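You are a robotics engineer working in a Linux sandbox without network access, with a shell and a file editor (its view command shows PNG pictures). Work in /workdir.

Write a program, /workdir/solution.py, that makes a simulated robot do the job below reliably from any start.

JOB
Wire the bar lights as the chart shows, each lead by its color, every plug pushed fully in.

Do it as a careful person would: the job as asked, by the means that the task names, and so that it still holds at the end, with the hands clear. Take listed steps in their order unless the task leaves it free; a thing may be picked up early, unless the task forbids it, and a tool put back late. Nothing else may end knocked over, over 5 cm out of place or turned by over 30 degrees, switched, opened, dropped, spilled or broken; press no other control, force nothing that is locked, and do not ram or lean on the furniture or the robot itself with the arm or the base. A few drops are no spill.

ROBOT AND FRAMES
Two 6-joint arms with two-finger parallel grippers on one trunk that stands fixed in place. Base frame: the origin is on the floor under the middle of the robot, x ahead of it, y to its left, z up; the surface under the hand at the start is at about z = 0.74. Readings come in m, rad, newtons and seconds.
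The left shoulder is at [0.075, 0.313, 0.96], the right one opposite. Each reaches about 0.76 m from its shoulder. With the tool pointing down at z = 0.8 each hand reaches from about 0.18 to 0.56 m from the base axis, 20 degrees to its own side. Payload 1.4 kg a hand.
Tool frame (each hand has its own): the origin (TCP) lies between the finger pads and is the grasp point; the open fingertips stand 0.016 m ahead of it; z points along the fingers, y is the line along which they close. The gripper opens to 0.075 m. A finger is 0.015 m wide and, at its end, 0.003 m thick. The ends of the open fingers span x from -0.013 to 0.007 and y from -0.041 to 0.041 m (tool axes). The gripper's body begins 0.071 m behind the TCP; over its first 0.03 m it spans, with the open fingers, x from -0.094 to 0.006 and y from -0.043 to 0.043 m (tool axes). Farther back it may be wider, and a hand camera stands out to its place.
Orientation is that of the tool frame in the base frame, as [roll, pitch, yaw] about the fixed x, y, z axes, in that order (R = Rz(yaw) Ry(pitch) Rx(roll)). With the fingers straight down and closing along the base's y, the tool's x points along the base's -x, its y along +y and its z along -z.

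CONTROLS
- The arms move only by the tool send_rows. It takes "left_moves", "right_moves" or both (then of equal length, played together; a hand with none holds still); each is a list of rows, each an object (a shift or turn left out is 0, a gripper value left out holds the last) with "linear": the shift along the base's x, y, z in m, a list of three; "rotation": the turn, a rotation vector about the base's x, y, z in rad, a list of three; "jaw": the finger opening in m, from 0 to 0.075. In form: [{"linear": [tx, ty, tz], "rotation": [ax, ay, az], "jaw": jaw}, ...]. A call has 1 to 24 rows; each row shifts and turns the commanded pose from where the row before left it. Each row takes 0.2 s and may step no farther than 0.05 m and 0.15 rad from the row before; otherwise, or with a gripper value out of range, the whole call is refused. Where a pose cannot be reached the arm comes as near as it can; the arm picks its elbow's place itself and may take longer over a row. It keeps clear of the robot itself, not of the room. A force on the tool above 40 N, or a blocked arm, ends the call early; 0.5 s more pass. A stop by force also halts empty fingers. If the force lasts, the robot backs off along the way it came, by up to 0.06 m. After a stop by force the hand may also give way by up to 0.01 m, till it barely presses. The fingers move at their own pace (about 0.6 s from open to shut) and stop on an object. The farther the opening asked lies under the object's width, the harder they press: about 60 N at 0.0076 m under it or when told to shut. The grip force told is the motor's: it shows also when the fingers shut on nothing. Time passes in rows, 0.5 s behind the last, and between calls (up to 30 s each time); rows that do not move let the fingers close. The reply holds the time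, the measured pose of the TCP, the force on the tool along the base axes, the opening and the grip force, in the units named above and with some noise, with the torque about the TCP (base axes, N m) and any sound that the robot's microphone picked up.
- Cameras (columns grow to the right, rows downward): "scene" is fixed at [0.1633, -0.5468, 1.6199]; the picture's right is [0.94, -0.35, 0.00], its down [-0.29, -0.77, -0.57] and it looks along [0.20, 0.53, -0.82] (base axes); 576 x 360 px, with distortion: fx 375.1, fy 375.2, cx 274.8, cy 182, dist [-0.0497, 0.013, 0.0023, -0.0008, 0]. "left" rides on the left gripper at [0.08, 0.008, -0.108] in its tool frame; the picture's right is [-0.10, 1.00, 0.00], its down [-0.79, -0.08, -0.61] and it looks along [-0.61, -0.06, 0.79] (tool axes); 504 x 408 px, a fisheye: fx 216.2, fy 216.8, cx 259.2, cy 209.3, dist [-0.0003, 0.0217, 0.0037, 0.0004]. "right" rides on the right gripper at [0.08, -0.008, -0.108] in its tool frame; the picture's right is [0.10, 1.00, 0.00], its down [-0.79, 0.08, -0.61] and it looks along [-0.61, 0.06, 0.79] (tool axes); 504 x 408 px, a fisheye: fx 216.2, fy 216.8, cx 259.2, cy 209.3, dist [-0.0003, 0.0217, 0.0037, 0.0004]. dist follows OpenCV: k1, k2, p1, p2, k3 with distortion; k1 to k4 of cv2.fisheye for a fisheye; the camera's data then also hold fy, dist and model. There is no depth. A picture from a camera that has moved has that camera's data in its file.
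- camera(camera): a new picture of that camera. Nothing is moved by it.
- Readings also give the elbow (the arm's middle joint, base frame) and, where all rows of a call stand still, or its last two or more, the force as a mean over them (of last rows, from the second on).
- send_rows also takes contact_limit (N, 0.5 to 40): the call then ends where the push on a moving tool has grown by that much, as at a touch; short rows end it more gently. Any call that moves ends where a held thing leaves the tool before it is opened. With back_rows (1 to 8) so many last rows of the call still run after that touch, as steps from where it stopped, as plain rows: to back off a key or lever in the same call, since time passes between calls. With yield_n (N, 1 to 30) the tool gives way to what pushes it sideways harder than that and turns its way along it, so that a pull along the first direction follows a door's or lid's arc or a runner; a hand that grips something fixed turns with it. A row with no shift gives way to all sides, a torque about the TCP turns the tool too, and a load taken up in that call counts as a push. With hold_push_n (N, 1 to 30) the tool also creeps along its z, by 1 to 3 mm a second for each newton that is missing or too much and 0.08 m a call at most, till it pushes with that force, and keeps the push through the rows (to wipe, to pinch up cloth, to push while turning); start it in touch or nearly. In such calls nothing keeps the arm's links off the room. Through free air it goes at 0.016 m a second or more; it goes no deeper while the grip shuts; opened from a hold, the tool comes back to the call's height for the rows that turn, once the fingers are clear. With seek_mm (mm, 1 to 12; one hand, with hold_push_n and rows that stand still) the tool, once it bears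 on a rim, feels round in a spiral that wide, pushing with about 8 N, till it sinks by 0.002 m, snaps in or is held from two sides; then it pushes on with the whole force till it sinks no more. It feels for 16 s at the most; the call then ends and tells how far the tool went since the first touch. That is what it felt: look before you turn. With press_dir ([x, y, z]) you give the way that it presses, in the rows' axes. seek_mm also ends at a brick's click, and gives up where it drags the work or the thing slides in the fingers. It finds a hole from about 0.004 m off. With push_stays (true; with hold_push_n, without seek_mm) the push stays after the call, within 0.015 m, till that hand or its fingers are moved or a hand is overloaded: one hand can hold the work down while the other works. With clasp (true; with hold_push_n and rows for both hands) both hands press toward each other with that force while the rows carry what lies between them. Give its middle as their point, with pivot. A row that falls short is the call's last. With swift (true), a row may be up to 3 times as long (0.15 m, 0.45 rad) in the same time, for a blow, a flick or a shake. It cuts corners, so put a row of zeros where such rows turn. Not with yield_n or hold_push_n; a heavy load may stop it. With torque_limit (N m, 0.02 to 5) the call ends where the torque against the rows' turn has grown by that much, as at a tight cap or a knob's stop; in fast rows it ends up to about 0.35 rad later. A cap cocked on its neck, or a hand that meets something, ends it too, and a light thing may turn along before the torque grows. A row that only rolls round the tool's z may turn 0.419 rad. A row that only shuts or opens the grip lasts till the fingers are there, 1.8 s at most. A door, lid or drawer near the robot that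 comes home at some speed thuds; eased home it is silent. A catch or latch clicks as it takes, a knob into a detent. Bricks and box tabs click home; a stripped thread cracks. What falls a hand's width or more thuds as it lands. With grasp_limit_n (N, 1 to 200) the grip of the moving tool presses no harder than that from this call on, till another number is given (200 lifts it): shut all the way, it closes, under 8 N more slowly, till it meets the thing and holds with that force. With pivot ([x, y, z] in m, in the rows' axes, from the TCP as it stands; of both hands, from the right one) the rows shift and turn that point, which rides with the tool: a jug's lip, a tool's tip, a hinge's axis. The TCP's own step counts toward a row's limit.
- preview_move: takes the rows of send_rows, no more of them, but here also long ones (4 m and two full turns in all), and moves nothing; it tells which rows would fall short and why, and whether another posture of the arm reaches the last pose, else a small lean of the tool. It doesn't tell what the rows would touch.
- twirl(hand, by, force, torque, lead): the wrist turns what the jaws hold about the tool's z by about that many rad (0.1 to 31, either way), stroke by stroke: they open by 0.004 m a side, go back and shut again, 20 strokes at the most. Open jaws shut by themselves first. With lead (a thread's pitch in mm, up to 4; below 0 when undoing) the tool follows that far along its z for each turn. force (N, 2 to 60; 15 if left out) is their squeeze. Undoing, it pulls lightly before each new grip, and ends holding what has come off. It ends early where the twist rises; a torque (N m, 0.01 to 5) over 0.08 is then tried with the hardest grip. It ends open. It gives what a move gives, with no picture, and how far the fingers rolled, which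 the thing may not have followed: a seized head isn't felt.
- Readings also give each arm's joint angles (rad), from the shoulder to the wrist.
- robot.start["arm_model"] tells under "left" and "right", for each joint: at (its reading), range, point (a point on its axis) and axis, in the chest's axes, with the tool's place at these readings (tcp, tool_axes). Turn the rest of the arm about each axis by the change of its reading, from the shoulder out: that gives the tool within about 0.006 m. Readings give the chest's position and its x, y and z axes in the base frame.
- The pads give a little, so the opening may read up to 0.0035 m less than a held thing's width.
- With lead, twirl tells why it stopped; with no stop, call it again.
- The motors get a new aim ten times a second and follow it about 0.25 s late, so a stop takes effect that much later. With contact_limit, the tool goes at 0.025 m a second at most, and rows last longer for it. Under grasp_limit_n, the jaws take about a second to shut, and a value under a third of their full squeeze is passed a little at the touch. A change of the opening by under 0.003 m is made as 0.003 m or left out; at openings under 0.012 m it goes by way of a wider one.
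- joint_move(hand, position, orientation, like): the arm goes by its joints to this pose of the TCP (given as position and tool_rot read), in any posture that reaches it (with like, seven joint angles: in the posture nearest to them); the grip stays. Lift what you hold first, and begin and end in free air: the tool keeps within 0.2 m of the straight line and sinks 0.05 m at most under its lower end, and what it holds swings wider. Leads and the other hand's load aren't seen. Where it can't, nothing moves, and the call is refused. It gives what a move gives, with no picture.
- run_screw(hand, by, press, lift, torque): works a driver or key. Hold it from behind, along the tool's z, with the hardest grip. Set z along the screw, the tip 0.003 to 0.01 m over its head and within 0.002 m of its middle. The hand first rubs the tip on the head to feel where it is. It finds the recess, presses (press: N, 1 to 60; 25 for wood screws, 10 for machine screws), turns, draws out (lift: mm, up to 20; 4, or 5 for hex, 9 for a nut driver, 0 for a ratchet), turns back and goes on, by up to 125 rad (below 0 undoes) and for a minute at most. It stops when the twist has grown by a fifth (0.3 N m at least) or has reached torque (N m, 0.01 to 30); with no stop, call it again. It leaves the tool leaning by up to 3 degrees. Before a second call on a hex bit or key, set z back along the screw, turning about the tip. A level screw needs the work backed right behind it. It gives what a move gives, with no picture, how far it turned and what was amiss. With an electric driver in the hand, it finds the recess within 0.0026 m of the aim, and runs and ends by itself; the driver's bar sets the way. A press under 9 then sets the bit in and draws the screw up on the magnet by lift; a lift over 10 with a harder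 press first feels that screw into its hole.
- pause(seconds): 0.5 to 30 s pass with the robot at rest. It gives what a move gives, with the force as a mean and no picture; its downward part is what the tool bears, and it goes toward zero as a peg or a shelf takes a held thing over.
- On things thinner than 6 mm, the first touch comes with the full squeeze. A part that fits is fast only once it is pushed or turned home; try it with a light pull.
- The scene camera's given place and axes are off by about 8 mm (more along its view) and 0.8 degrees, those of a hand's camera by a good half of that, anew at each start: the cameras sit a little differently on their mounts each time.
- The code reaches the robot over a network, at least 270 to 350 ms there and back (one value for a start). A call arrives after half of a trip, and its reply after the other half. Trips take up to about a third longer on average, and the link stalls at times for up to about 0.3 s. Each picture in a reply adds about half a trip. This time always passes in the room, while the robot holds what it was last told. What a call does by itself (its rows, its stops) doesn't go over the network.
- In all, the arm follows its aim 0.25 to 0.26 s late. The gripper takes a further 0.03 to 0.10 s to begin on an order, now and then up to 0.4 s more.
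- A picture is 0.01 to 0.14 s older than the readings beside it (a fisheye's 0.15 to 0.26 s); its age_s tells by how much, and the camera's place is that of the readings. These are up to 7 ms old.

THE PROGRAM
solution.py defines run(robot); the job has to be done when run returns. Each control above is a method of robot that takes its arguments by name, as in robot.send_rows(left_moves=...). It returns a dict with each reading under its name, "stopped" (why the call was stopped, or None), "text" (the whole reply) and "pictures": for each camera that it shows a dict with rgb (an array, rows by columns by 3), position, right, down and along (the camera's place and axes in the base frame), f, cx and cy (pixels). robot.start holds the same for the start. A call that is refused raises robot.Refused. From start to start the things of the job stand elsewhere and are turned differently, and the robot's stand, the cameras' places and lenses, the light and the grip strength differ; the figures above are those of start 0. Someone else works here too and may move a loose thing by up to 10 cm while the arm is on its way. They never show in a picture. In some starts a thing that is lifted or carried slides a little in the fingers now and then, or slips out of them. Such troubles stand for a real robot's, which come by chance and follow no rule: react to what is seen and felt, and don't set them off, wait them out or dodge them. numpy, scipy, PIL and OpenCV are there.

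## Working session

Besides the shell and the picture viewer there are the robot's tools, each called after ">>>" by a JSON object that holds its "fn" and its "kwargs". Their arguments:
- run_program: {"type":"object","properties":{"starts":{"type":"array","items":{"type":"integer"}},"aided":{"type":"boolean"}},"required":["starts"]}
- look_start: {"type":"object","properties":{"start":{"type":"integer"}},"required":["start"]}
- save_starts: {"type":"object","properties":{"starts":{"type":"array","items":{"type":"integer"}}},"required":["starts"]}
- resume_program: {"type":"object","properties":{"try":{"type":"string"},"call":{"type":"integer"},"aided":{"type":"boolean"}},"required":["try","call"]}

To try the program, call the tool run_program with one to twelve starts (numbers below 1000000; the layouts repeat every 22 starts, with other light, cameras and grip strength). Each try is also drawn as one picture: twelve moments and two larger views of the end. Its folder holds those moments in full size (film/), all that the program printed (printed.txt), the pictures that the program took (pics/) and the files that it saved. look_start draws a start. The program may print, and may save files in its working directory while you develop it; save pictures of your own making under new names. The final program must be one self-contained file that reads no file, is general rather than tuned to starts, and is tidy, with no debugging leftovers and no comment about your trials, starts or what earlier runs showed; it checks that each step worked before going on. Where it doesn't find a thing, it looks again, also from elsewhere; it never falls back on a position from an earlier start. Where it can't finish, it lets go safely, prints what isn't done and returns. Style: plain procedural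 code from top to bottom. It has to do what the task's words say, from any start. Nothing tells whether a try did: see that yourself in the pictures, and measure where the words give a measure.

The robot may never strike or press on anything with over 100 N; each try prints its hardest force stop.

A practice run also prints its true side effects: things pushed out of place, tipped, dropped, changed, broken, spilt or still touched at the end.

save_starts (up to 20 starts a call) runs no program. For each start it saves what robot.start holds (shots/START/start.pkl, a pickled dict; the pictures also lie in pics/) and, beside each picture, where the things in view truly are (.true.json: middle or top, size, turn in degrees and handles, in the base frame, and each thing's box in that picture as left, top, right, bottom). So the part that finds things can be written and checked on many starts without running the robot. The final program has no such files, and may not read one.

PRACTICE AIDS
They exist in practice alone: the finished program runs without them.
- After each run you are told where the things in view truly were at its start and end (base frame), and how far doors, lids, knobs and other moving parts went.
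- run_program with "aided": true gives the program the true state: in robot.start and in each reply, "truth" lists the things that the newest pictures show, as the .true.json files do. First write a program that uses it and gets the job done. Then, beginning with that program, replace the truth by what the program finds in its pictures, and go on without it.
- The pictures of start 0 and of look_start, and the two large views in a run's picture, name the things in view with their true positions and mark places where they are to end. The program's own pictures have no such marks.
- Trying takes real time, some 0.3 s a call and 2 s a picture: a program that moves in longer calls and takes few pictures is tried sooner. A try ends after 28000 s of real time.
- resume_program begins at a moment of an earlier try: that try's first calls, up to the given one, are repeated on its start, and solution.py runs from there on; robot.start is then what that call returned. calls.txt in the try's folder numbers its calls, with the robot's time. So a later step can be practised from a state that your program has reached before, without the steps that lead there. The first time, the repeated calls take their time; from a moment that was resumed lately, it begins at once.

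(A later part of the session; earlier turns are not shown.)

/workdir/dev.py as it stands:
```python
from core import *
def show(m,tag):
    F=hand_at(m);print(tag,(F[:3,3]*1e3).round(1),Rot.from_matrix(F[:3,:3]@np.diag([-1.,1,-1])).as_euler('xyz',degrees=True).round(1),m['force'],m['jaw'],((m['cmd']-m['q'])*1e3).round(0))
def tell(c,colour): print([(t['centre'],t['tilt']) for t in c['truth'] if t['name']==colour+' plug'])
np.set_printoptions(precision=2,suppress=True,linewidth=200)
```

View /workdir/v/a.png

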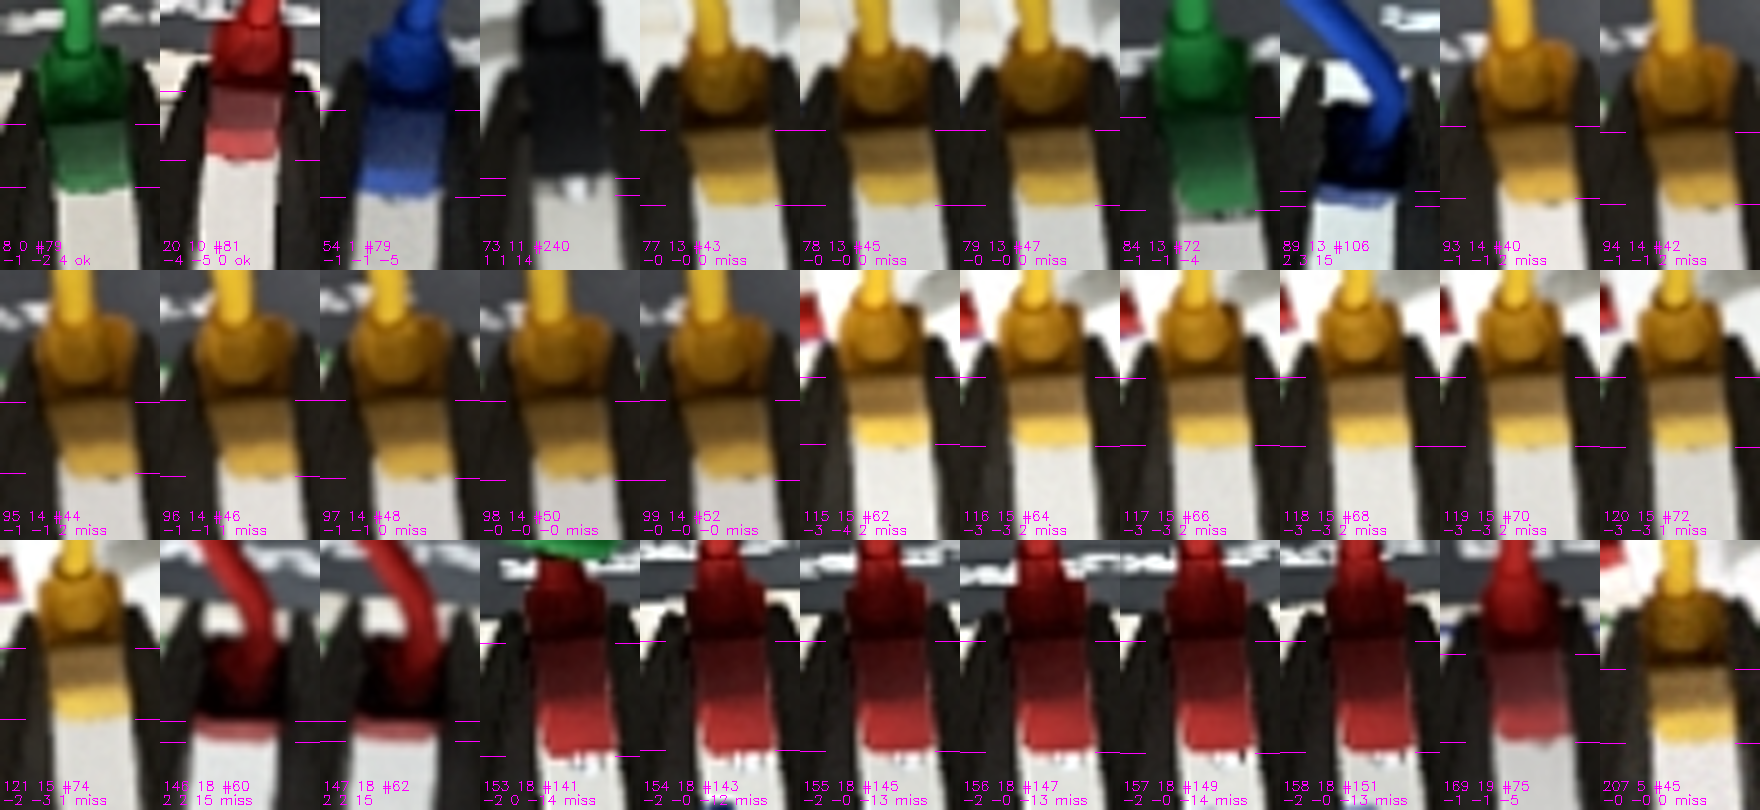

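```bash
cd /workdir/s; cat b.sh; wc -l p*.py dev.py; cat p0*.py p1*.py p2*.py p3*.py
```

```text
#!/bin/bash
cd /workdir/s; cat p[0-9]_*.py dev.py > lib.py; cat lib.py "$@" > ../solution.py; cd ..; python3 -c "import solution"
   93 p0_head.py
  179 p1_bar.py
  279 p2_arm.py
  118 p3_look.py
  174 p4_plugs.py
  244 p5_grip.py
  198 p6_insert.py
   87 p9_main.py
   32 dev.py
 1404 total
"""Wires the bar lights as the chart shows.

Everything is planned in the bar's frame: the origin lies on the table under the middle of the
socket faces, x points into the sockets, y to the left and z up. Poses are 4 x 4 matrices.
"""
from itertools import product

import cv2
import numpy as np
from scipy.ndimage import gaussian_filter1d
from scipy.optimize import least_squares, linear_sum_assignment
from scipy.signal import argrelmax
from scipy.spatial.transform import Rotation

MM = 0.001
X, Y, Z = np.eye(3)
RNG = np.random.default_rng(0)


# ---------------------------------------------------------------- poses and lenses

def turn(w):
    angle = np.linalg.norm(w)
    if angle < 1e-12:
        return np.eye(3)
    x, y, z = w / angle
    K = np.array([[0, -z, y], [z, 0, -x], [-y, x, 0]])
    return np.eye(3) + np.sin(angle) * K + (1 - np.cos(angle)) * K @ K


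def frame(position, axes=np.eye(3)):
    T = np.eye(4)
    T[:3, :3], T[:3, 3] = axes, position
    return T


def nudge(T, step):
    return frame(T[:3, 3] + step[:3], turn(np.asarray(step[3:6])) @ T[:3, :3])


def shifted(T, shift):
    return frame(T[:3, 3] + shift, T[:3, :3])


def gap(A, B):
    """The shift and turn that take pose B to pose A."""
    return np.r_[A[:3, 3] - B[:3, 3], Rotation.from_matrix(A[:3, :3] @ B[:3, :3].T).as_rotvec()]


def place(T, points):
    return points @ T[:3, :3].T + T[:3, 3]


def heading(yaw, pitch=0, roll=0):
    """Axes whose x is turned left by yaw and raised by pitch (degrees)."""
    return Rotation.from_euler('xyz', [roll, -pitch, yaw], degrees=True).as_matrix()


def yaw_of(T):
    return np.arctan2(T[1, 0], T[0, 0])


def hand_pose(position, yaw=0, pitch=0, roll=0):
    """A tool pose: at pitch 0 the fingers point down, with more they swing toward the heading."""
    return frame(position, heading(yaw, pitch, roll) @ np.diag([-1., 1, -1]))


def upright(axes):
    U, _, V = np.linalg.svd(np.array(axes).T)
    return U @ V


def project(lens, eye, points):
    Q = (points - eye[:3, 3]) @ eye[:3, :3]
    r = np.hypot(Q[..., 0], Q[..., 1]) + 1e-12
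    t = np.arctan2(r, Q[..., 2])
    k, t2 = lens['dist'], t * t
    scale = t * (1 + t2 * (k[0] + t2 * (k[1] + t2 * (k[2] + t2 * k[3])))) / r
    return Q[..., :2] * scale[..., None] * [lens['f'], lens['fy']] + [lens['cx'], lens['cy']]


def in_view(lens, uv):
    rows, columns = lens['rgb'].shape[:2]
    u, v = uv[..., 0], uv[..., 1]
    inside = (u > 3) & (u < columns - 4) & (v > 3) & (v < rows - 4)
    return inside & (np.hypot(u - lens['cx'], v - lens['cy']) < 1.11 * lens['f'])


def sample(image, uv, how=cv2.INTER_LINEAR):
    flat = np.float32(uv).reshape(-1, uv.shape[-2], 2)
    return cv2.remap(image, flat, None, how).reshape(uv.shape[:-1] + image.shape[2:])


# ---------------------------------------------------------------- the bar

# The sockets from left to right: unit, label, y.
SOCKETS = {'driver OUT': .2549, 'dimmer IN': .1777, 'dimmer OUT': .1376, 'splitter IN': .0754, 'splitter A': .0393,
           'splitter B': .0032, 'splitter C': -.033, 'amber IN': -.1061, 'white IN': -.1864, 'blue IN': -.2665}
HOLE_HEIGHT = .025
# The units' middles and half widths, then the units and their board as boxes.
UNITS = [(.255, .035), (.1577, .04), (.0212, .075), (-.1061, .029), (-.1864, .029), (-.2665, .029)]
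BAR = np.array([([.001, y - w, 0], [.057, y + w, .048]) for y, w in UNITS] + [([-.004, -.31, 0], [.062, .31, .009])])
CHART_FOOT, CHART_LEAN = .183, .67           # the chart's sheet stands behind the bar and leans back
CHART_SCALE, CHART_ROW = .66, .135           # it draws the sockets to this scale, and their plugs at this height
SEATED = {}                                  # socket: the colour of the plug that is in it


def arc(u, v, ru, rv, start, end):
    t = np.radians(np.linspace(start, end, 17))
    return list(zip(u + ru * np.cos(t), v + rv * np.sin(t)))


LETTERS = {
    'IN': [[(-5.6, -4.2), (-5.6, 4.2)], [(-1.6, -4.2), (-1.6, 4.2), (5.4, -4.2), (5.4, 4.2)]],
    'OUT': [arc(-9.3, 0, 4, 4.3, 0, 360), [(-2, 4.2)] + arc(1.1, -1.3, 3.1, 3, 180, 360) + [(4.2, 4.2)],
            [(7.3, 4.2), (13.6, 4.2)], [(10.4, 4.2), (10.4, -4.2)]],
    'A': [[(-3.7, -4.2), (0, 4.3), (3.7, -4.2)], [(-2.5, -1.9), (2.5, -1.9)]],
    'B': [[(-3.2, .2)] + arc(1, 2.2, 2.1, 2, -90, 90) + [(-3.2, 4.2), (-3.2, -4.2)] + arc(1.2, -2, 2.3, 2.2, -90, 90)],
    'C': [arc(.1, 0, 3.9, 4.3, 40, 320)]}


def drawn(width, height, strokes, pen):
    """A pattern with 2 px to the mm, from strokes given in mm about its middle."""
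    image = np.zeros((height * 8, width * 8), np.uint8)
    for stroke in strokes:
        line = np.int32([((u + width / 2) * 8, (height / 2 - v) * 8) for u, v in stroke])
        cv2.polylines(image, [line], False, 255, int(pen * 8))
    return cv2.resize(np.float32(image) / 255, (width * 2, height * 2), interpolation=cv2.INTER_AREA)


def bar_marks():
    """What can be matched on the bar: kind, middle, the pattern's up direction and the pattern."""
    marks = []
    dot = [[(0, 0), (0, 0)]]
    ring = drawn(14, 14, [arc(0, 0, 3.6, 3.6, 0, 360)], 1.3) - .3 * drawn(14, 14, dot, 5.5)
    step = drawn(16, 10, [[(-20, -10), (20, -10)]], 20)
    for name, y in SOCKETS.items():
        unit, label = name.split()
        pale = unit in ('driver', 'dimmer')
        letters = drawn({'IN': 22, 'OUT': 34}.get(label, 18), 15, LETTERS[label], 2)
        marks.append(('label', [.0007, y, .0397 if pale else .04], Z, -letters if pale else letters))
        marks.append(('hole', [0, y, HOLE_HEIGHT], Z, ring if unit == 'splitter' else -drawn(14, 14, dot, 6)))
        if not pale:
            marks.append(('edge', [.001, y, .011], Z, step[2:-2]))
        if unit == 'splitter':
            marks.append(('edge', [.0573, y, .0472], X, -step))
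    marks += [('edge', [-.0036, y, .0003], Z, step[1:-1]) for y in np.arange(-.29, .3, .029)]
    marks.append(('text', [.0302, .021, .049], X, drawn(104, 24, [[(-40, 0), (40, 0)]], 9)))
    marks += [('lamp', [.0298, UNITS[i][0], .0538], X, sign * drawn(58, 58, dot, 46)) for i, sign in ((3, 1), (5, -1))]
    return [(kind, np.array(middle), up, pattern) for kind, middle, up, pattern in marks]


def bar_swatches():
    """Points on and before the bar, with their rough brightness and warmth."""
    rows = []
    for y in np.arange(-.33, .331, .01):
        rows.append((-.02, y, 0, .85, 0))
        if abs(y) < .305:
            rows.append((-.008, y, .004, .4, .1))
        for i, (low, high) in enumerate(BAR[:6]):
            if low[1] + .003 < y < high[1] - .003:
                rows += [(0, y, z, (.55, .75, .15, .3, .3, .3)[i], 0) for z in (.014, .028)]
                for x in (.008, .02, .034, .046):
                    if i > 2 and np.hypot(x - .027, y - (low[1] + high[1]) / 2) < .022:
                        rows.append((x, y, .052) + ((.6, .6), (.85, 0), (.55, -.5))[i - 3])
                    else:
                        rows.append((x, y, .048, (.6, .85, .2, .45, .45, .45)[i], 0))
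    return np.array(rows)


MARKS = bar_marks()
SWATCHES = bar_swatches()
TRUST = {'label': 1, 'hole': .8, 'edge': .4, 'text': .4, 'lamp': .25}


def behind_bar(eye, points, grow=-MM):
    """Which points the bar hides from this camera."""
    ray = (points - eye[:3, 3] + 1e-9)[..., None, :]
    a, b = (BAR[:, 0] - grow - eye[:3, 3]) / ray, (BAR[:, 1] + grow - eye[:3, 3]) / ray
    enter, leave = np.minimum(a, b).max(-1), np.maximum(a, b).min(-1)
    return ((enter < leave) & (enter > 0) & (enter < 1)).any(-1)


def likeness(picture, eyes, blur):
    """How much the picture looks like the bar, for each of these camera poses."""
    Q = np.einsum('knj,kji->kni', SWATCHES[:, :3] - eyes[:, None, :3, 3], eyes[:, :3, :3])
    uv = project(picture, np.eye(4), Q)
    shown = sample(picture['free'], uv)
    count = shown.sum(1, keepdims=True) + 1
    total = 0
    for name, expected, weight in (('grey', SWATCHES[:, 3], 1), ('warm', SWATCHES[:, 4], .5)):
        found = sample(cv2.GaussianBlur(picture[name], (0, 0), blur), uv)
        a, b = [(v - (v * shown).sum(1, keepdims=True) / count) * shown for v in (found, expected)]
        total += weight * (a * b).sum(1) / np.sqrt((a * a).sum(1) * (b * b).sum(1) + 1)
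    return total * np.sqrt(count[:, 0] / len(SWATCHES))


def rough_eye(picture, eye, doubt):
    """A random search about eye for the camera pose that explains the picture best."""
    spread = doubt * np.array([.02] * 3 + [.05] * 3)
    mean, cover = np.zeros(6), np.diag(spread ** 2)
    for count in [500] * 2 + [200] * 12:
        steps = RNG.multivariate_normal(mean, cover, count)
        score = likeness(picture, np.array([nudge(eye, s) for s in steps]), 1.5) - .004 * ((steps / spread) ** 2).sum(1)
        best = steps[np.argsort(-score)[:20]]
        mean, cover = best.mean(0), np.cov(best.T) + .25 * cover
    return nudge(eye, mean)


def peak(a, b, c):
    return .5 * (a - c) / min(a - 2 * b + c, -1e-9)


def match_marks(picture, eye, reach):
    """Looks for each mark within reach px of its expected place. Gives kind, point, pixel, weights."""
    found = []
    for index, (kind, middle, up, pattern) in enumerate(MARKS):
        h, w = pattern.shape
        axes = np.array([-Y, up]) * MM
        probes = middle + np.array([[0, 0], [1, 0], [0, 1], [-w / 5, 0], [w / 5, 0], [0, -h / 5], [0, h / 5]]) @ axes
        uv = project(picture, eye, probes)
        view = eye[:3, 3] - middle
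        if np.cross(-Y, up) @ view < .2 * np.linalg.norm(view) or sample(picture['free'], uv).min() < .5 \
                or behind_bar(eye, probes[[0, 3, 4]]).any():
            continue
        per_px = np.linalg.inv((uv[1:3] - uv[0]).T)
        grain = np.linalg.norm(per_px, axis=1)
        if kind in ('label', 'hole') and grain.max() > 4.2:
            continue
        edge = kind == 'edge'
        ru, rv = np.int32(np.clip(2 * reach * grain, 3, 50)) * [not edge, 1]
        u, v = np.meshgrid(np.arange(w + 2 * ru) - (w - 1) / 2 - ru, (h - 1) / 2 + rv - np.arange(h + 2 * rv))
        pixels = project(picture, eye, middle + np.dstack([u, v]) / 2 @ axes)
        patch = sample(picture['warm' if kind == 'lamp' else 'grey'], pixels, cv2.INTER_CUBIC)
        soft = cv2.GaussianBlur(pattern, (0, 0), 1.6 * grain[0], sigmaY=1.6 * grain[1], borderType=cv2.BORDER_REPLICATE)
        score = cv2.matchTemplate(patch, soft, cv2.TM_CCOEFF_NORMED)
        i, j = np.unravel_index(score.argmax(), score.shape)
        if score[i, j] < (.8 if edge else .65) or i in (0, 2 * rv) or (not edge and j in (0, 2 * ru)):
            continue
        offset = np.array([0 if edge else j - ru + peak(*score[i, j - 1:j + 2]), rv - i - peak(*score[i - 1:i + 2, j])])
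        weights = np.array([per_px[1] / grain[1], [0, 0]]) if edge else np.eye(2)
        found.append((kind, middle, project(picture, eye, middle + offset / 2 @ axes), weights * TRUST[kind], index))
    return found


def fit_eye(picture, guess, doubt, reaches):
    """The camera's pose from the bar's marks, with its information matrix; None where too few fit."""
    eye = guess
    for reach in reaches:
        found = match_marks(picture, eye, reach)
        if len(found) < 6:
            return None
        kinds, points, pixels, weights, index = map(np.array, zip(*found))

        def misfit(T):
            return np.einsum('nij,nj->ni', weights, project(picture, T, points) - pixels).ravel()

        for _ in range(8):
            r = misfit(eye)
            slope = np.stack([(misfit(nudge(eye, e)) - r) / 1e-5 for e in np.eye(6) * 1e-5], 1)
            size = np.linalg.norm(r.reshape(-1, 2), axis=1)
            w = np.repeat(1 / (1 + (6 * size / reach) ** 2), 2) / .2 ** 2
            information = slope.T @ (w[:, None] * slope)
            pull = slope.T @ (w * r) + gap(eye, guess) / doubt ** 2
            eye = nudge(eye, -np.linalg.solve(information + np.diag(doubt ** -2.), pull))
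    good = size < .7
    picture['found'] = [f for f, g in zip(found, good) if g]  #DEV
    if (kinds[good] == 'label').sum() < 3 or good.sum() < max(10, .7 * len(good)):
        return None
    return eye, information


# ---------------------------------------------------------------- the arms

JOINTS = [0, 1, 3, 4, 5, 6]                            # the third of the seven readings never moves
DRAG = np.array([3, 15, 7.5, 9, 7, 5]) * 1e-3          # how far friction keeps a joint behind its command
PLAY = np.array([2.7, .4, 0, .5, 1.1, .8]) * 1e-3      # how far backlash keeps it behind its reading
SAG = np.array([0, 26, -18, 79, 100, 0]) * 1e-3        # how far it bends unread, per m of the hand's lever
ELBOW = .65                                            # with the elbow straighter, the readings cannot be trusted
STIFFNESS = np.array([80., 80, 80, 10, 10, 10])        # N m / rad
# What an arm learns of itself: joint offsets, its camera's mount, where the bar stands.
ERROR_SIZES = np.r_[[.009] * 3, [.06] * 3, .005, .005, .008, [.005] * 3, .2, .2, .02]
BAR_GUESS = np.array([.5, 0, .74])
ARMS = {}


def read_pose(reply, name):
    return frame(reply[name + '_position'], Rotation.from_euler('xyz', reply[name + '_tool_rot']).as_matrix())


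def new_arm(start, name):
    model, chest, lens = start['arm_model'][name], np.array(start['chest position']), start['pictures'][name]
    axes, at = np.array(model['axis'])[JOINTS], np.array(model['at'])[JOINTS]
    eye = frame(lens['position'], upright([lens['right'], lens['down'], lens['along']]))
    return dict(name=name, side=1 if name == 'left' else -1, at=at, range=np.array(model['range'])[JOINTS].T,
                points=np.array(model['point'])[JOINTS] + chest, axes=axes / np.linalg.norm(axes, axis=1)[:, None],
                home=frame(chest + model['tcp'], upright(model['tool_axes'])), lens=lens,
                mount=np.linalg.inv(read_pose(start, name)) @ eye, errors=np.zeros(15), views=[], tips=[],
                q=at, command=at, slack=np.zeros(6), jaw=start[name + '_grip_width'], force=np.zeros(3),
                parked=False, snapped=False)


def forward(arm, q):
    """The tool's pose in the base frame by the robot's own model, and its Jacobian."""
    R, t, axes, points = np.eye(3), np.zeros(3), [], []
    for axis, point, angle in zip(arm['axes'], arm['points'], q - arm['at']):
        axes.append(R @ axis)
        points.append(R @ point + t)
        R = R @ turn(axis * angle)
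        t = points[-1] - R @ point
    T = frame(t, R) @ arm['home']
    return T, np.vstack([np.cross(axes, T[:3, 3] - points).T, np.transpose(axes)])


def inverse(arm, goal, q):
    scale = np.array([1, 1, 1, .2, .2, .2])
    for _ in range(30):
        T, J = forward(arm, q)
        error, J = gap(goal, T) * scale, J * scale[:, None]
< truncated lines 333-365 >
...se(arm, goal, seed + offsets)
    q = q - offsets - sag(*forward(arm, q))
    if error < 3e-4 and min((q - arm['range'][0]).min(), (arm['range'][1] - q).min()) > margin:
        return q


def reaches(arm, poses, margin=.06):
    q = None
    for pose in poses:
        q = joints_for(arm, pose, q, margin)
        if q is None or q[2] < ELBOW:
            return False
    return True


def calibrate(arm):
    def misfit(x):
        errors = x * ERROR_SIZES
        mount = nudge(arm['mount'], errors[6:12])
        views = [W @ gap(eye, hand_at(arm, q, slack, errors) @ mount) for q, slack, eye, W in arm['views']]
        tips = [(project(arm['lens'], mount, point) - uv) / [.4, 1] for point, uv in arm['tips']]
        return np.concatenate([x] + views + tips)

    arm['errors'] = least_squares(misfit, arm['errors'] / ERROR_SIZES, loss='soft_l1', f_scale=2.5, max_nfev=8).x * ERROR_SIZES


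# ---------------------------------------------------------------- the gripper's shape and the room it needs

# Cuts through a finger along the tool's z: z, x of its slanted edge, thickness.
FINGER = np.array([(16, -5, 2), (8, -12.5, 3.2), (0, -20, 4.5), (-10, -29, 7), (-19, -37, 10.5), (-28, -45, 14),
                   (-35, -60, 17), (-42, -75, 20), (-55, -80, 23), (-71, -94, 23)]) * MM
HOUSING = np.array(list(product(np.linspace(-.094, .006, 5), np.linspace(-.05, .05, 5), (-.071, -.1)))
                   + list(product((-.08, -.044, -.008), (-.035, .035), (-.14, -.18, -.22)))
                   + list(product((.03, .064, .096), (-.022, .022), (-.094, -.124))))
OBSTACLES = np.concatenate([
    BAR, [([.008, y - .02, 0], [.048, y + .02, z]) for (y, _), z in zip(UNITS, (.05, .068, .05, .06, .06, .06))],
    [([-.2, .383, 0], [.6, 1, .072]), ([-.2, -1, 0], [.6, -.44, .03])]])


def finger_points(jaw, side):
    """One finger's corners and edges, cut by cut."""
    return np.array([[(x, side * (jaw / 2 + y), z) for x in np.linspace(front, .006, 5) for y in (0, thick)]
                     for z, front, thick in FINGER])


def gripper_points(jaw):
    return np.concatenate([finger_points(jaw, side).reshape(-1, 3) for side in (-1, 1)] + [HOUSING])


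def seated_plugs():
    return [([-.04, SOCKETS[socket] - .007, .017], [0, SOCKETS[socket] + .007, .032]) for socket in SEATED]


def clearance(points):
    """How near the points come to the bar and its plugs, the chart's stand and the things at either side."""
    boxes = np.array(list(OBSTACLES) + seated_plugs())
    out = np.maximum(boxes[:, 0] - points[:, None], points[:, None] - boxes[:, 1])
    x, y, z = points.T
    chart = np.max([(CHART_FOOT - .003 + CHART_LEAN * z - x) / np.hypot(1, CHART_LEAN), abs(y) - .213, z - .28], 0)
    return min(chart.min(), (np.linalg.norm(np.maximum(out, 0), axis=-1) + np.minimum(out.max(-1), 0)).min())


def headroom(hand, jaw):
    points = place(hand, gripper_points(jaw))
    return min(clearance(points), points[:, 2].min())


def unhidden(arm, jaw, rim):
    """1 where the hand's camera sees past its own gripper, keeping rim px off it."""
    lens, mount = arm['lens'], mount_of(arm)
    hidden = np.zeros(lens['rgb'].shape[:2], np.uint8)
    parts = [HOUSING[HOUSING[:, 0] < .01]]
    for side in (-1, 1):
        cuts = finger_points(jaw, side)
        parts += [np.r_[a, b] for a, b in zip(cuts, cuts[1:])]
    for part in parts:
        cv2.fillConvexPoly(hidden, cv2.convexHull(np.int32(16 * project(lens, mount, part))), 1, shift=4)
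    hidden = cv2.dilate(hidden, np.ones((2 * rim + 1, 2 * rim + 1)))
    pixels = np.dstack(np.meshgrid(np.arange(hidden.shape[1]), np.arange(hidden.shape[0])))
    return np.float32(in_view(lens, pixels) & (hidden == 0))


# ---------------------------------------------------------------- moving

def send(robot, arm, rows, **options):
    reply = robot.send_rows(**{arm['name'] + '_moves': rows}, **options)
    q = inverse(arm, read_pose(reply, arm['name']), np.array(reply[arm['name'] + '_joint angles'])[JOINTS])[0]
    arm.update(slack=np.clip(arm['slack'] + (q - arm['q']) / .002, -1, 1), q=q, parked=False,
               jaw=reply[arm['name'] + '_grip_width'], force=np.array(reply[arm['name'] + '_contact_force']))
    arm['snapped'] = arm['snapped'] or 'snap' in reply['text']
    arm['cut short'] = bool(reply['stopped']) or 'out of reach' in reply['text']
    log_move(arm, reply)  #DEV
    return reply


def rows_through(arm, path):
    poses = [forward(arm, q)[0] for q in path]
    return [dict(linear=list(s[:3]), rotation=list(s[3:])) for s in (gap(b, a) for a, b in zip(poses, poses[1:]))]


def command(robot, arm, path, pace=1., jaw=None):
    """Leads the commanded joints along path, easing in and out. False where the robot cut it short."""
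    path = np.array([arm['command']] + list(path))
    fine = np.concatenate([np.linspace(a, b, 6, endpoint=False) for a, b in zip(path, path[1:])] + [path[-1:]])
    poses = [forward(arm, q)[0] for q in fine]
    steps = np.array([gap(b, a) for a, b in zip(poses, poses[1:])])
    effort = np.maximum(np.linalg.norm(steps[:, :3], axis=1) / .04, np.linalg.norm(steps[:, 3:], axis=1) / .13)
    effort = np.r_[0, np.cumsum(effort + 1e-6)]
    count = int(effort[-1] / pace) + 2 + 3 * (effort[-1] > .5)
    speeds = np.minimum(np.minimum(np.arange(count) + 1, np.arange(count, 0, -1) - .5), 3)
    marks = np.r_[0, np.cumsum(speeds)] / speeds.sum() * effort[-1]
    rows = rows_through(arm, np.array([np.interp(marks, effort, joint) for joint in fine.T]).T)
    if jaw is not None:
        rows[0]['jaw'] = jaw
    for i in range(0, len(rows), 24):
        send(robot, arm, rows[i:i + 24])
        if arm['cut short']:
            arm['command'] = arm['q']
            return False
    arm['command'] = path[-1]
    return True


def drive(robot, arm, path, pace=1., jaw=None):
    """Moves through these joint readings in free air, leading each joint by its friction and backlash."""
    aims, last, aim = [], arm['q'] - PLAY * arm['slack'], arm['command']
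    fine = abs(path[-1] - last).max() < .04
    for q in path:
        way = np.sign(q - last) * (abs(q - last) > .0012)
        lead = DRAG * np.where(fine & (way * (aim - last) < 0), .6, 1)
        aims += [np.where(way == 0, aim, end + way * (lead + PLAY)) for end in (last, q)]
        aim, last = aims[-1], np.where(way == 0, last, q)
    done = command(robot, arm, aims, pace, jaw)
    arm['command'] = arm['q'] + np.clip(arm['command'] - arm['q'] + way * .1 * done, -DRAG, DRAG)
    return done


def glide(robot, arm, goals, pace=.5, jaw=None):
    """Moves the tool in straight lines through these poses."""
    path, pose = [arm['q']], hand_at(arm)
    for goal in goals:
        step = gap(goal, pose)
        count = int(max(np.linalg.norm(step[:3]) / .03, np.linalg.norm(step[3:]) / .2)) + 1
        for k in range(1, count + 1):
            path.append(joints_for(arm, nudge(pose, step * k / count), path[-1], 0))
            if path[-1] is None:
                return False
        pose = goal
    return drive(robot, arm, path[1:], pace, jaw)


def settle(robot, arm, goal, within, tries=4):
    for _ in range(tries):
        if np.linalg.norm(gap(goal, hand_at(arm)) * [1, 1, 1, .04, .04, .04]) > within:
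            glide(robot, arm, [goal], .3)


def nearest(arm, goal, q, firmness=.1):
    """Joint readings that bring the tool to goal's place, turned as nearly like goal as the arm can."""
    low, high = arm['range'] + [[.04], [-.04]]
    low[2] = min(ELBOW, max(low[2], q[2]))
    weights = np.array([1, 1, 1] + [firmness] * 3)
    return least_squares(lambda q: gap(goal, hand_at(arm, q)) * weights, np.clip(q, low + 1e-6, high - 1e-6),
                         bounds=(low, high), max_nfev=12).x


def travel(robot, arm, q, jaw=None, pace=1.):
    """Goes to the joint readings q, in an arc high enough to clear everything."""
    if q is None:
        return False
    other = ARMS['right' if arm['name'] == 'left' else 'left']
    if not other['parked'] and q is not arm.get('rest'):
        park(robot, other)
    shares = np.array([0, .03, .08, .18, .34, .5, .66, .82, .92, .97, 1])
    line = [arm['q'] + (q - arm['q']) * s for s in shares]
    wide = max(arm['jaw'], jaw or 0)
    ends = [(hand[:3, 3], headroom(hand, wide)) for hand in (hand_at(arm), hand_at(arm, q))]

    def clear(hand):
        return headroom(hand, wide) > min([.035] + [room - .002 + .3 * np.linalg.norm(hand[:3, 3] - spot) for spot, room in ends])

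    for height in (0, .03, .06, .1, .15):
        lifts = height * np.sqrt(np.minimum(1, 5 * np.minimum(shares, 1 - shares)))
        path = [nearest(arm, shifted(hand_at(arm, p), lift * Z), p) if lift else p for p, lift in zip(line, lifts)]
        if all(clear(hand_at(arm, p)) for p in path[1:-1]):
            break
    return drive(robot, arm, path[1:], pace, jaw)


def park(robot, arm):
    """Takes the hand up and out to its own side."""
    arm['rest'] = inverse(arm, hand_pose([.22, arm['side'] * .52, 1.02], arm['side'] * 30, 10), arm['at'])[0]
    travel(robot, arm, arm['rest'])
    arm['parked'] = True


def set_jaw(robot, arm, jaw):
    send(robot, arm, [{'jaw': jaw}, {}, {}])


# ---------------------------------------------------------------- looking

def look(robot, arm):
    """A picture from the hand's camera, taken with the arm at rest."""
    for _ in range(4):
        reply = robot.camera(camera=arm['name'])
        picture = dict(reply['pictures'][arm['name']])
        log_picture(arm, picture, reply)  #DEV
        if np.linalg.norm(picture['position'] - (forward(arm, arm['q'])[0] @ arm['mount'])[:3, 3]) < .0025:
            break
        say('DRIFT', arm['q'])  #DEV
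        send(robot, arm, [{}] * 6)
    return prepared(arm, picture)


def prepared(arm, picture):
    rgb = np.float32(picture['rgb']) / 255
    picture.update(eye=hand_at(arm) @ mount_of(arm), free=unhidden(arm, arm['jaw'], 2 if arm['tips'] else 6), grey=rgb.mean(2),
                   warm=(rgb[..., 0] - rgb[..., 2]) / (rgb[..., 0] + rgb[..., 2] + .1))
    return picture


def learn_from(arm, picture, eye):
    """Adds the bar as this picture shows it to what the arm knows of itself."""
    fit = fit_eye(picture, eye, np.array([.02] * 3 + [.06] * 3), (8, 4, 2.5))
    if fit:
        cover = 2 * np.linalg.inv(fit[1] + np.eye(6)) + np.diag([.0004] * 3 + [.002] * 3) ** 2
        arm['views'].append((arm['q'], arm['slack'], fit[0], np.linalg.cholesky(np.linalg.inv(cover)).T))
        say('view', gap(fit[0], picture['eye']) * [1e3, 1e3, 1e3, 57, 57, 57], len(picture['found']))  #DEV
        calibrate(arm)
        picture['eye'] = fit[0]
    return bool(fit)


def find_bar(arm, picture):
    shifts = np.array(list(product(np.arange(-.16, .161, .01), np.arange(-.26, .261, .015), [0])))
    score = likeness(picture, np.array([shifted(picture['eye'], s) for s in shifts]), 3)
    for _ in range(6):
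        shift = shifts[score.argmax()]
        score[np.linalg.norm(shifts - shift, axis=1) < .04] = -9
        if learn_from(arm, picture, rough_eye(picture, shifted(picture['eye'], shift), 1)):
            return True
    return False


def finger_tip(grey, near):
    """The pixel at which a finger's dark outline has grown 6 px wide."""
    u, v = np.int32(near)
    window = grey[v - 25:v + 35, u - 30:u + 31]
    dark, bright = np.percentile(window, [5, 70])
    cover = np.clip((bright - window) / (bright - dark), 0, 1)
    parts = cv2.connectedComponents(np.uint8(cover > .6))[1]
    finger = parts == np.bincount(parts[-1], cover[-1] > .6).argmax()
    cover = np.clip((cover - .1) / .8, 0, 1) * cv2.dilate(np.uint8(finger), np.ones((5, 5)))
    widths = cover.sum(1)
    i = max(1, np.argmax(widths > 6))
    column = np.average(np.arange(61), weights=cover[i - 1:i + 1].sum(0) + 1e-9)
    return np.array([u - 30 + column, v - 25 + np.interp(6, widths[i - 1:i + 1], [i - 1, i])])


# Poses from which the left hand sees the bar (mirrored for the right): x, y, z, yaw, pitch, roll.
STUDY_POSES = [(-.06, .2, .15, -10, 30, 10), (-.05, .24, .13, -45, 20, -10), (-.07, .04, .11, 25, 15, 10),
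               (-.04, .08, .075, 0, 30, 0), (-.05, -.06, .1, -50, 35, -10), (-.02, .16, .2, -30, 15, 0),
               (-.08, .12, .14, -20, 5, 15), (-.04, .16, .08, 30, 40, -10), (0, .1, .12, -70, 15, 15),
               (0, .2, .11, 60, 20, -15), (-.04, -.16, .09, -45, 35, 0), (.02, -.04, .11, -30, 35, 0),
               (-.06, .12, .1, 0, 20, 0), (-.06, .02, .12, -20, 25, 0)]


def study_bar(robot, arm):
    """Finds the bar, and learns from several views of it where the hand and its camera truly are."""
    side, greys = arm['side'], []
    for x, y in ((-.12, .12), (-.12, 0), (-.16, .24), (-.06, .1)):
        if travel(robot, arm, joints_for(arm, hand_pose([x, side * y, .18], 0, 20)), .075) and find_bar(arm, look(robot, arm)):
            break
    else:
        return False
    for x, y, z, yaw, pitch, roll in STUDY_POSES:
        hand = hand_pose([x, side * y, z], side * yaw, pitch, side * roll)
        if len(arm['views']) < 13 and reaches(arm, [hand], .04) and travel(robot, arm, joints_for(arm, hand)):
            picture = look(robot, arm)
            greys.append(picture['grey'])
            if len(arm['views']) < 4 or not learn_from(arm, picture, picture['eye']):
                learn_from(arm, picture, rough_eye(picture, picture['eye'], .5))
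    if len(arm['views']) < 5:
        return False
    for tip in np.array([[.006, -.0393, .012], [.006, .0393, .012]]):
        arm['tips'].append((tip, finger_tip(np.max(greys, 0), project(arm['lens'], mount_of(arm), tip))))
    calibrate(arm)
    say('errors', arm['errors'] * 1e3)  #DEV
    return True


def sharpness(lens, free, eye, points):
    """How well a camera at eye shows these points on the table, from 0 to 1."""
    view = eye[:3, 3] - points
    distance = np.linalg.norm(view, axis=-1)
    grain = distance / lens['f'] / np.sqrt(np.clip(view[..., 2] / distance, .01, 1))
    shown = (sample(free, project(lens, eye, points)) > .9) & ~behind_bar(eye, points)
    return shown * np.clip((.002 - grain) / .001, 0, 1)


def best_view(points, weights, busy=None):
    """The arm and joint readings from which the weighted points are seen best."""
    middle, options = np.average(points, 0, weights), []
    for arm in ARMS.values():
        free, mount = unhidden(arm, 0, 12), mount_of(arm)
        for _ in range(500):
            eye = middle * [1, 1, 0] + RNG.uniform([-.12, -.25, .16], [.04, .25, .28])
            hand = hand_pose([0, 0, 0], *RNG.uniform([-100, -10, -25], [100, 30, 25]))
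            hand[:3, 3] = eye - (hand @ mount)[:3, 3]
            gain = sharpness(arm['lens'], free, hand @ mount, points) @ weights
            options.append((gain * (.85 if arm['parked'] else 1), arm, hand))
    for gain, arm, hand in sorted(options, key=lambda option: -option[0]):
        if headroom(hand, .03) > .03 and reaches(arm, [hand]):
            return arm, joints_for(arm, hand)
    return options[0][1], None
```

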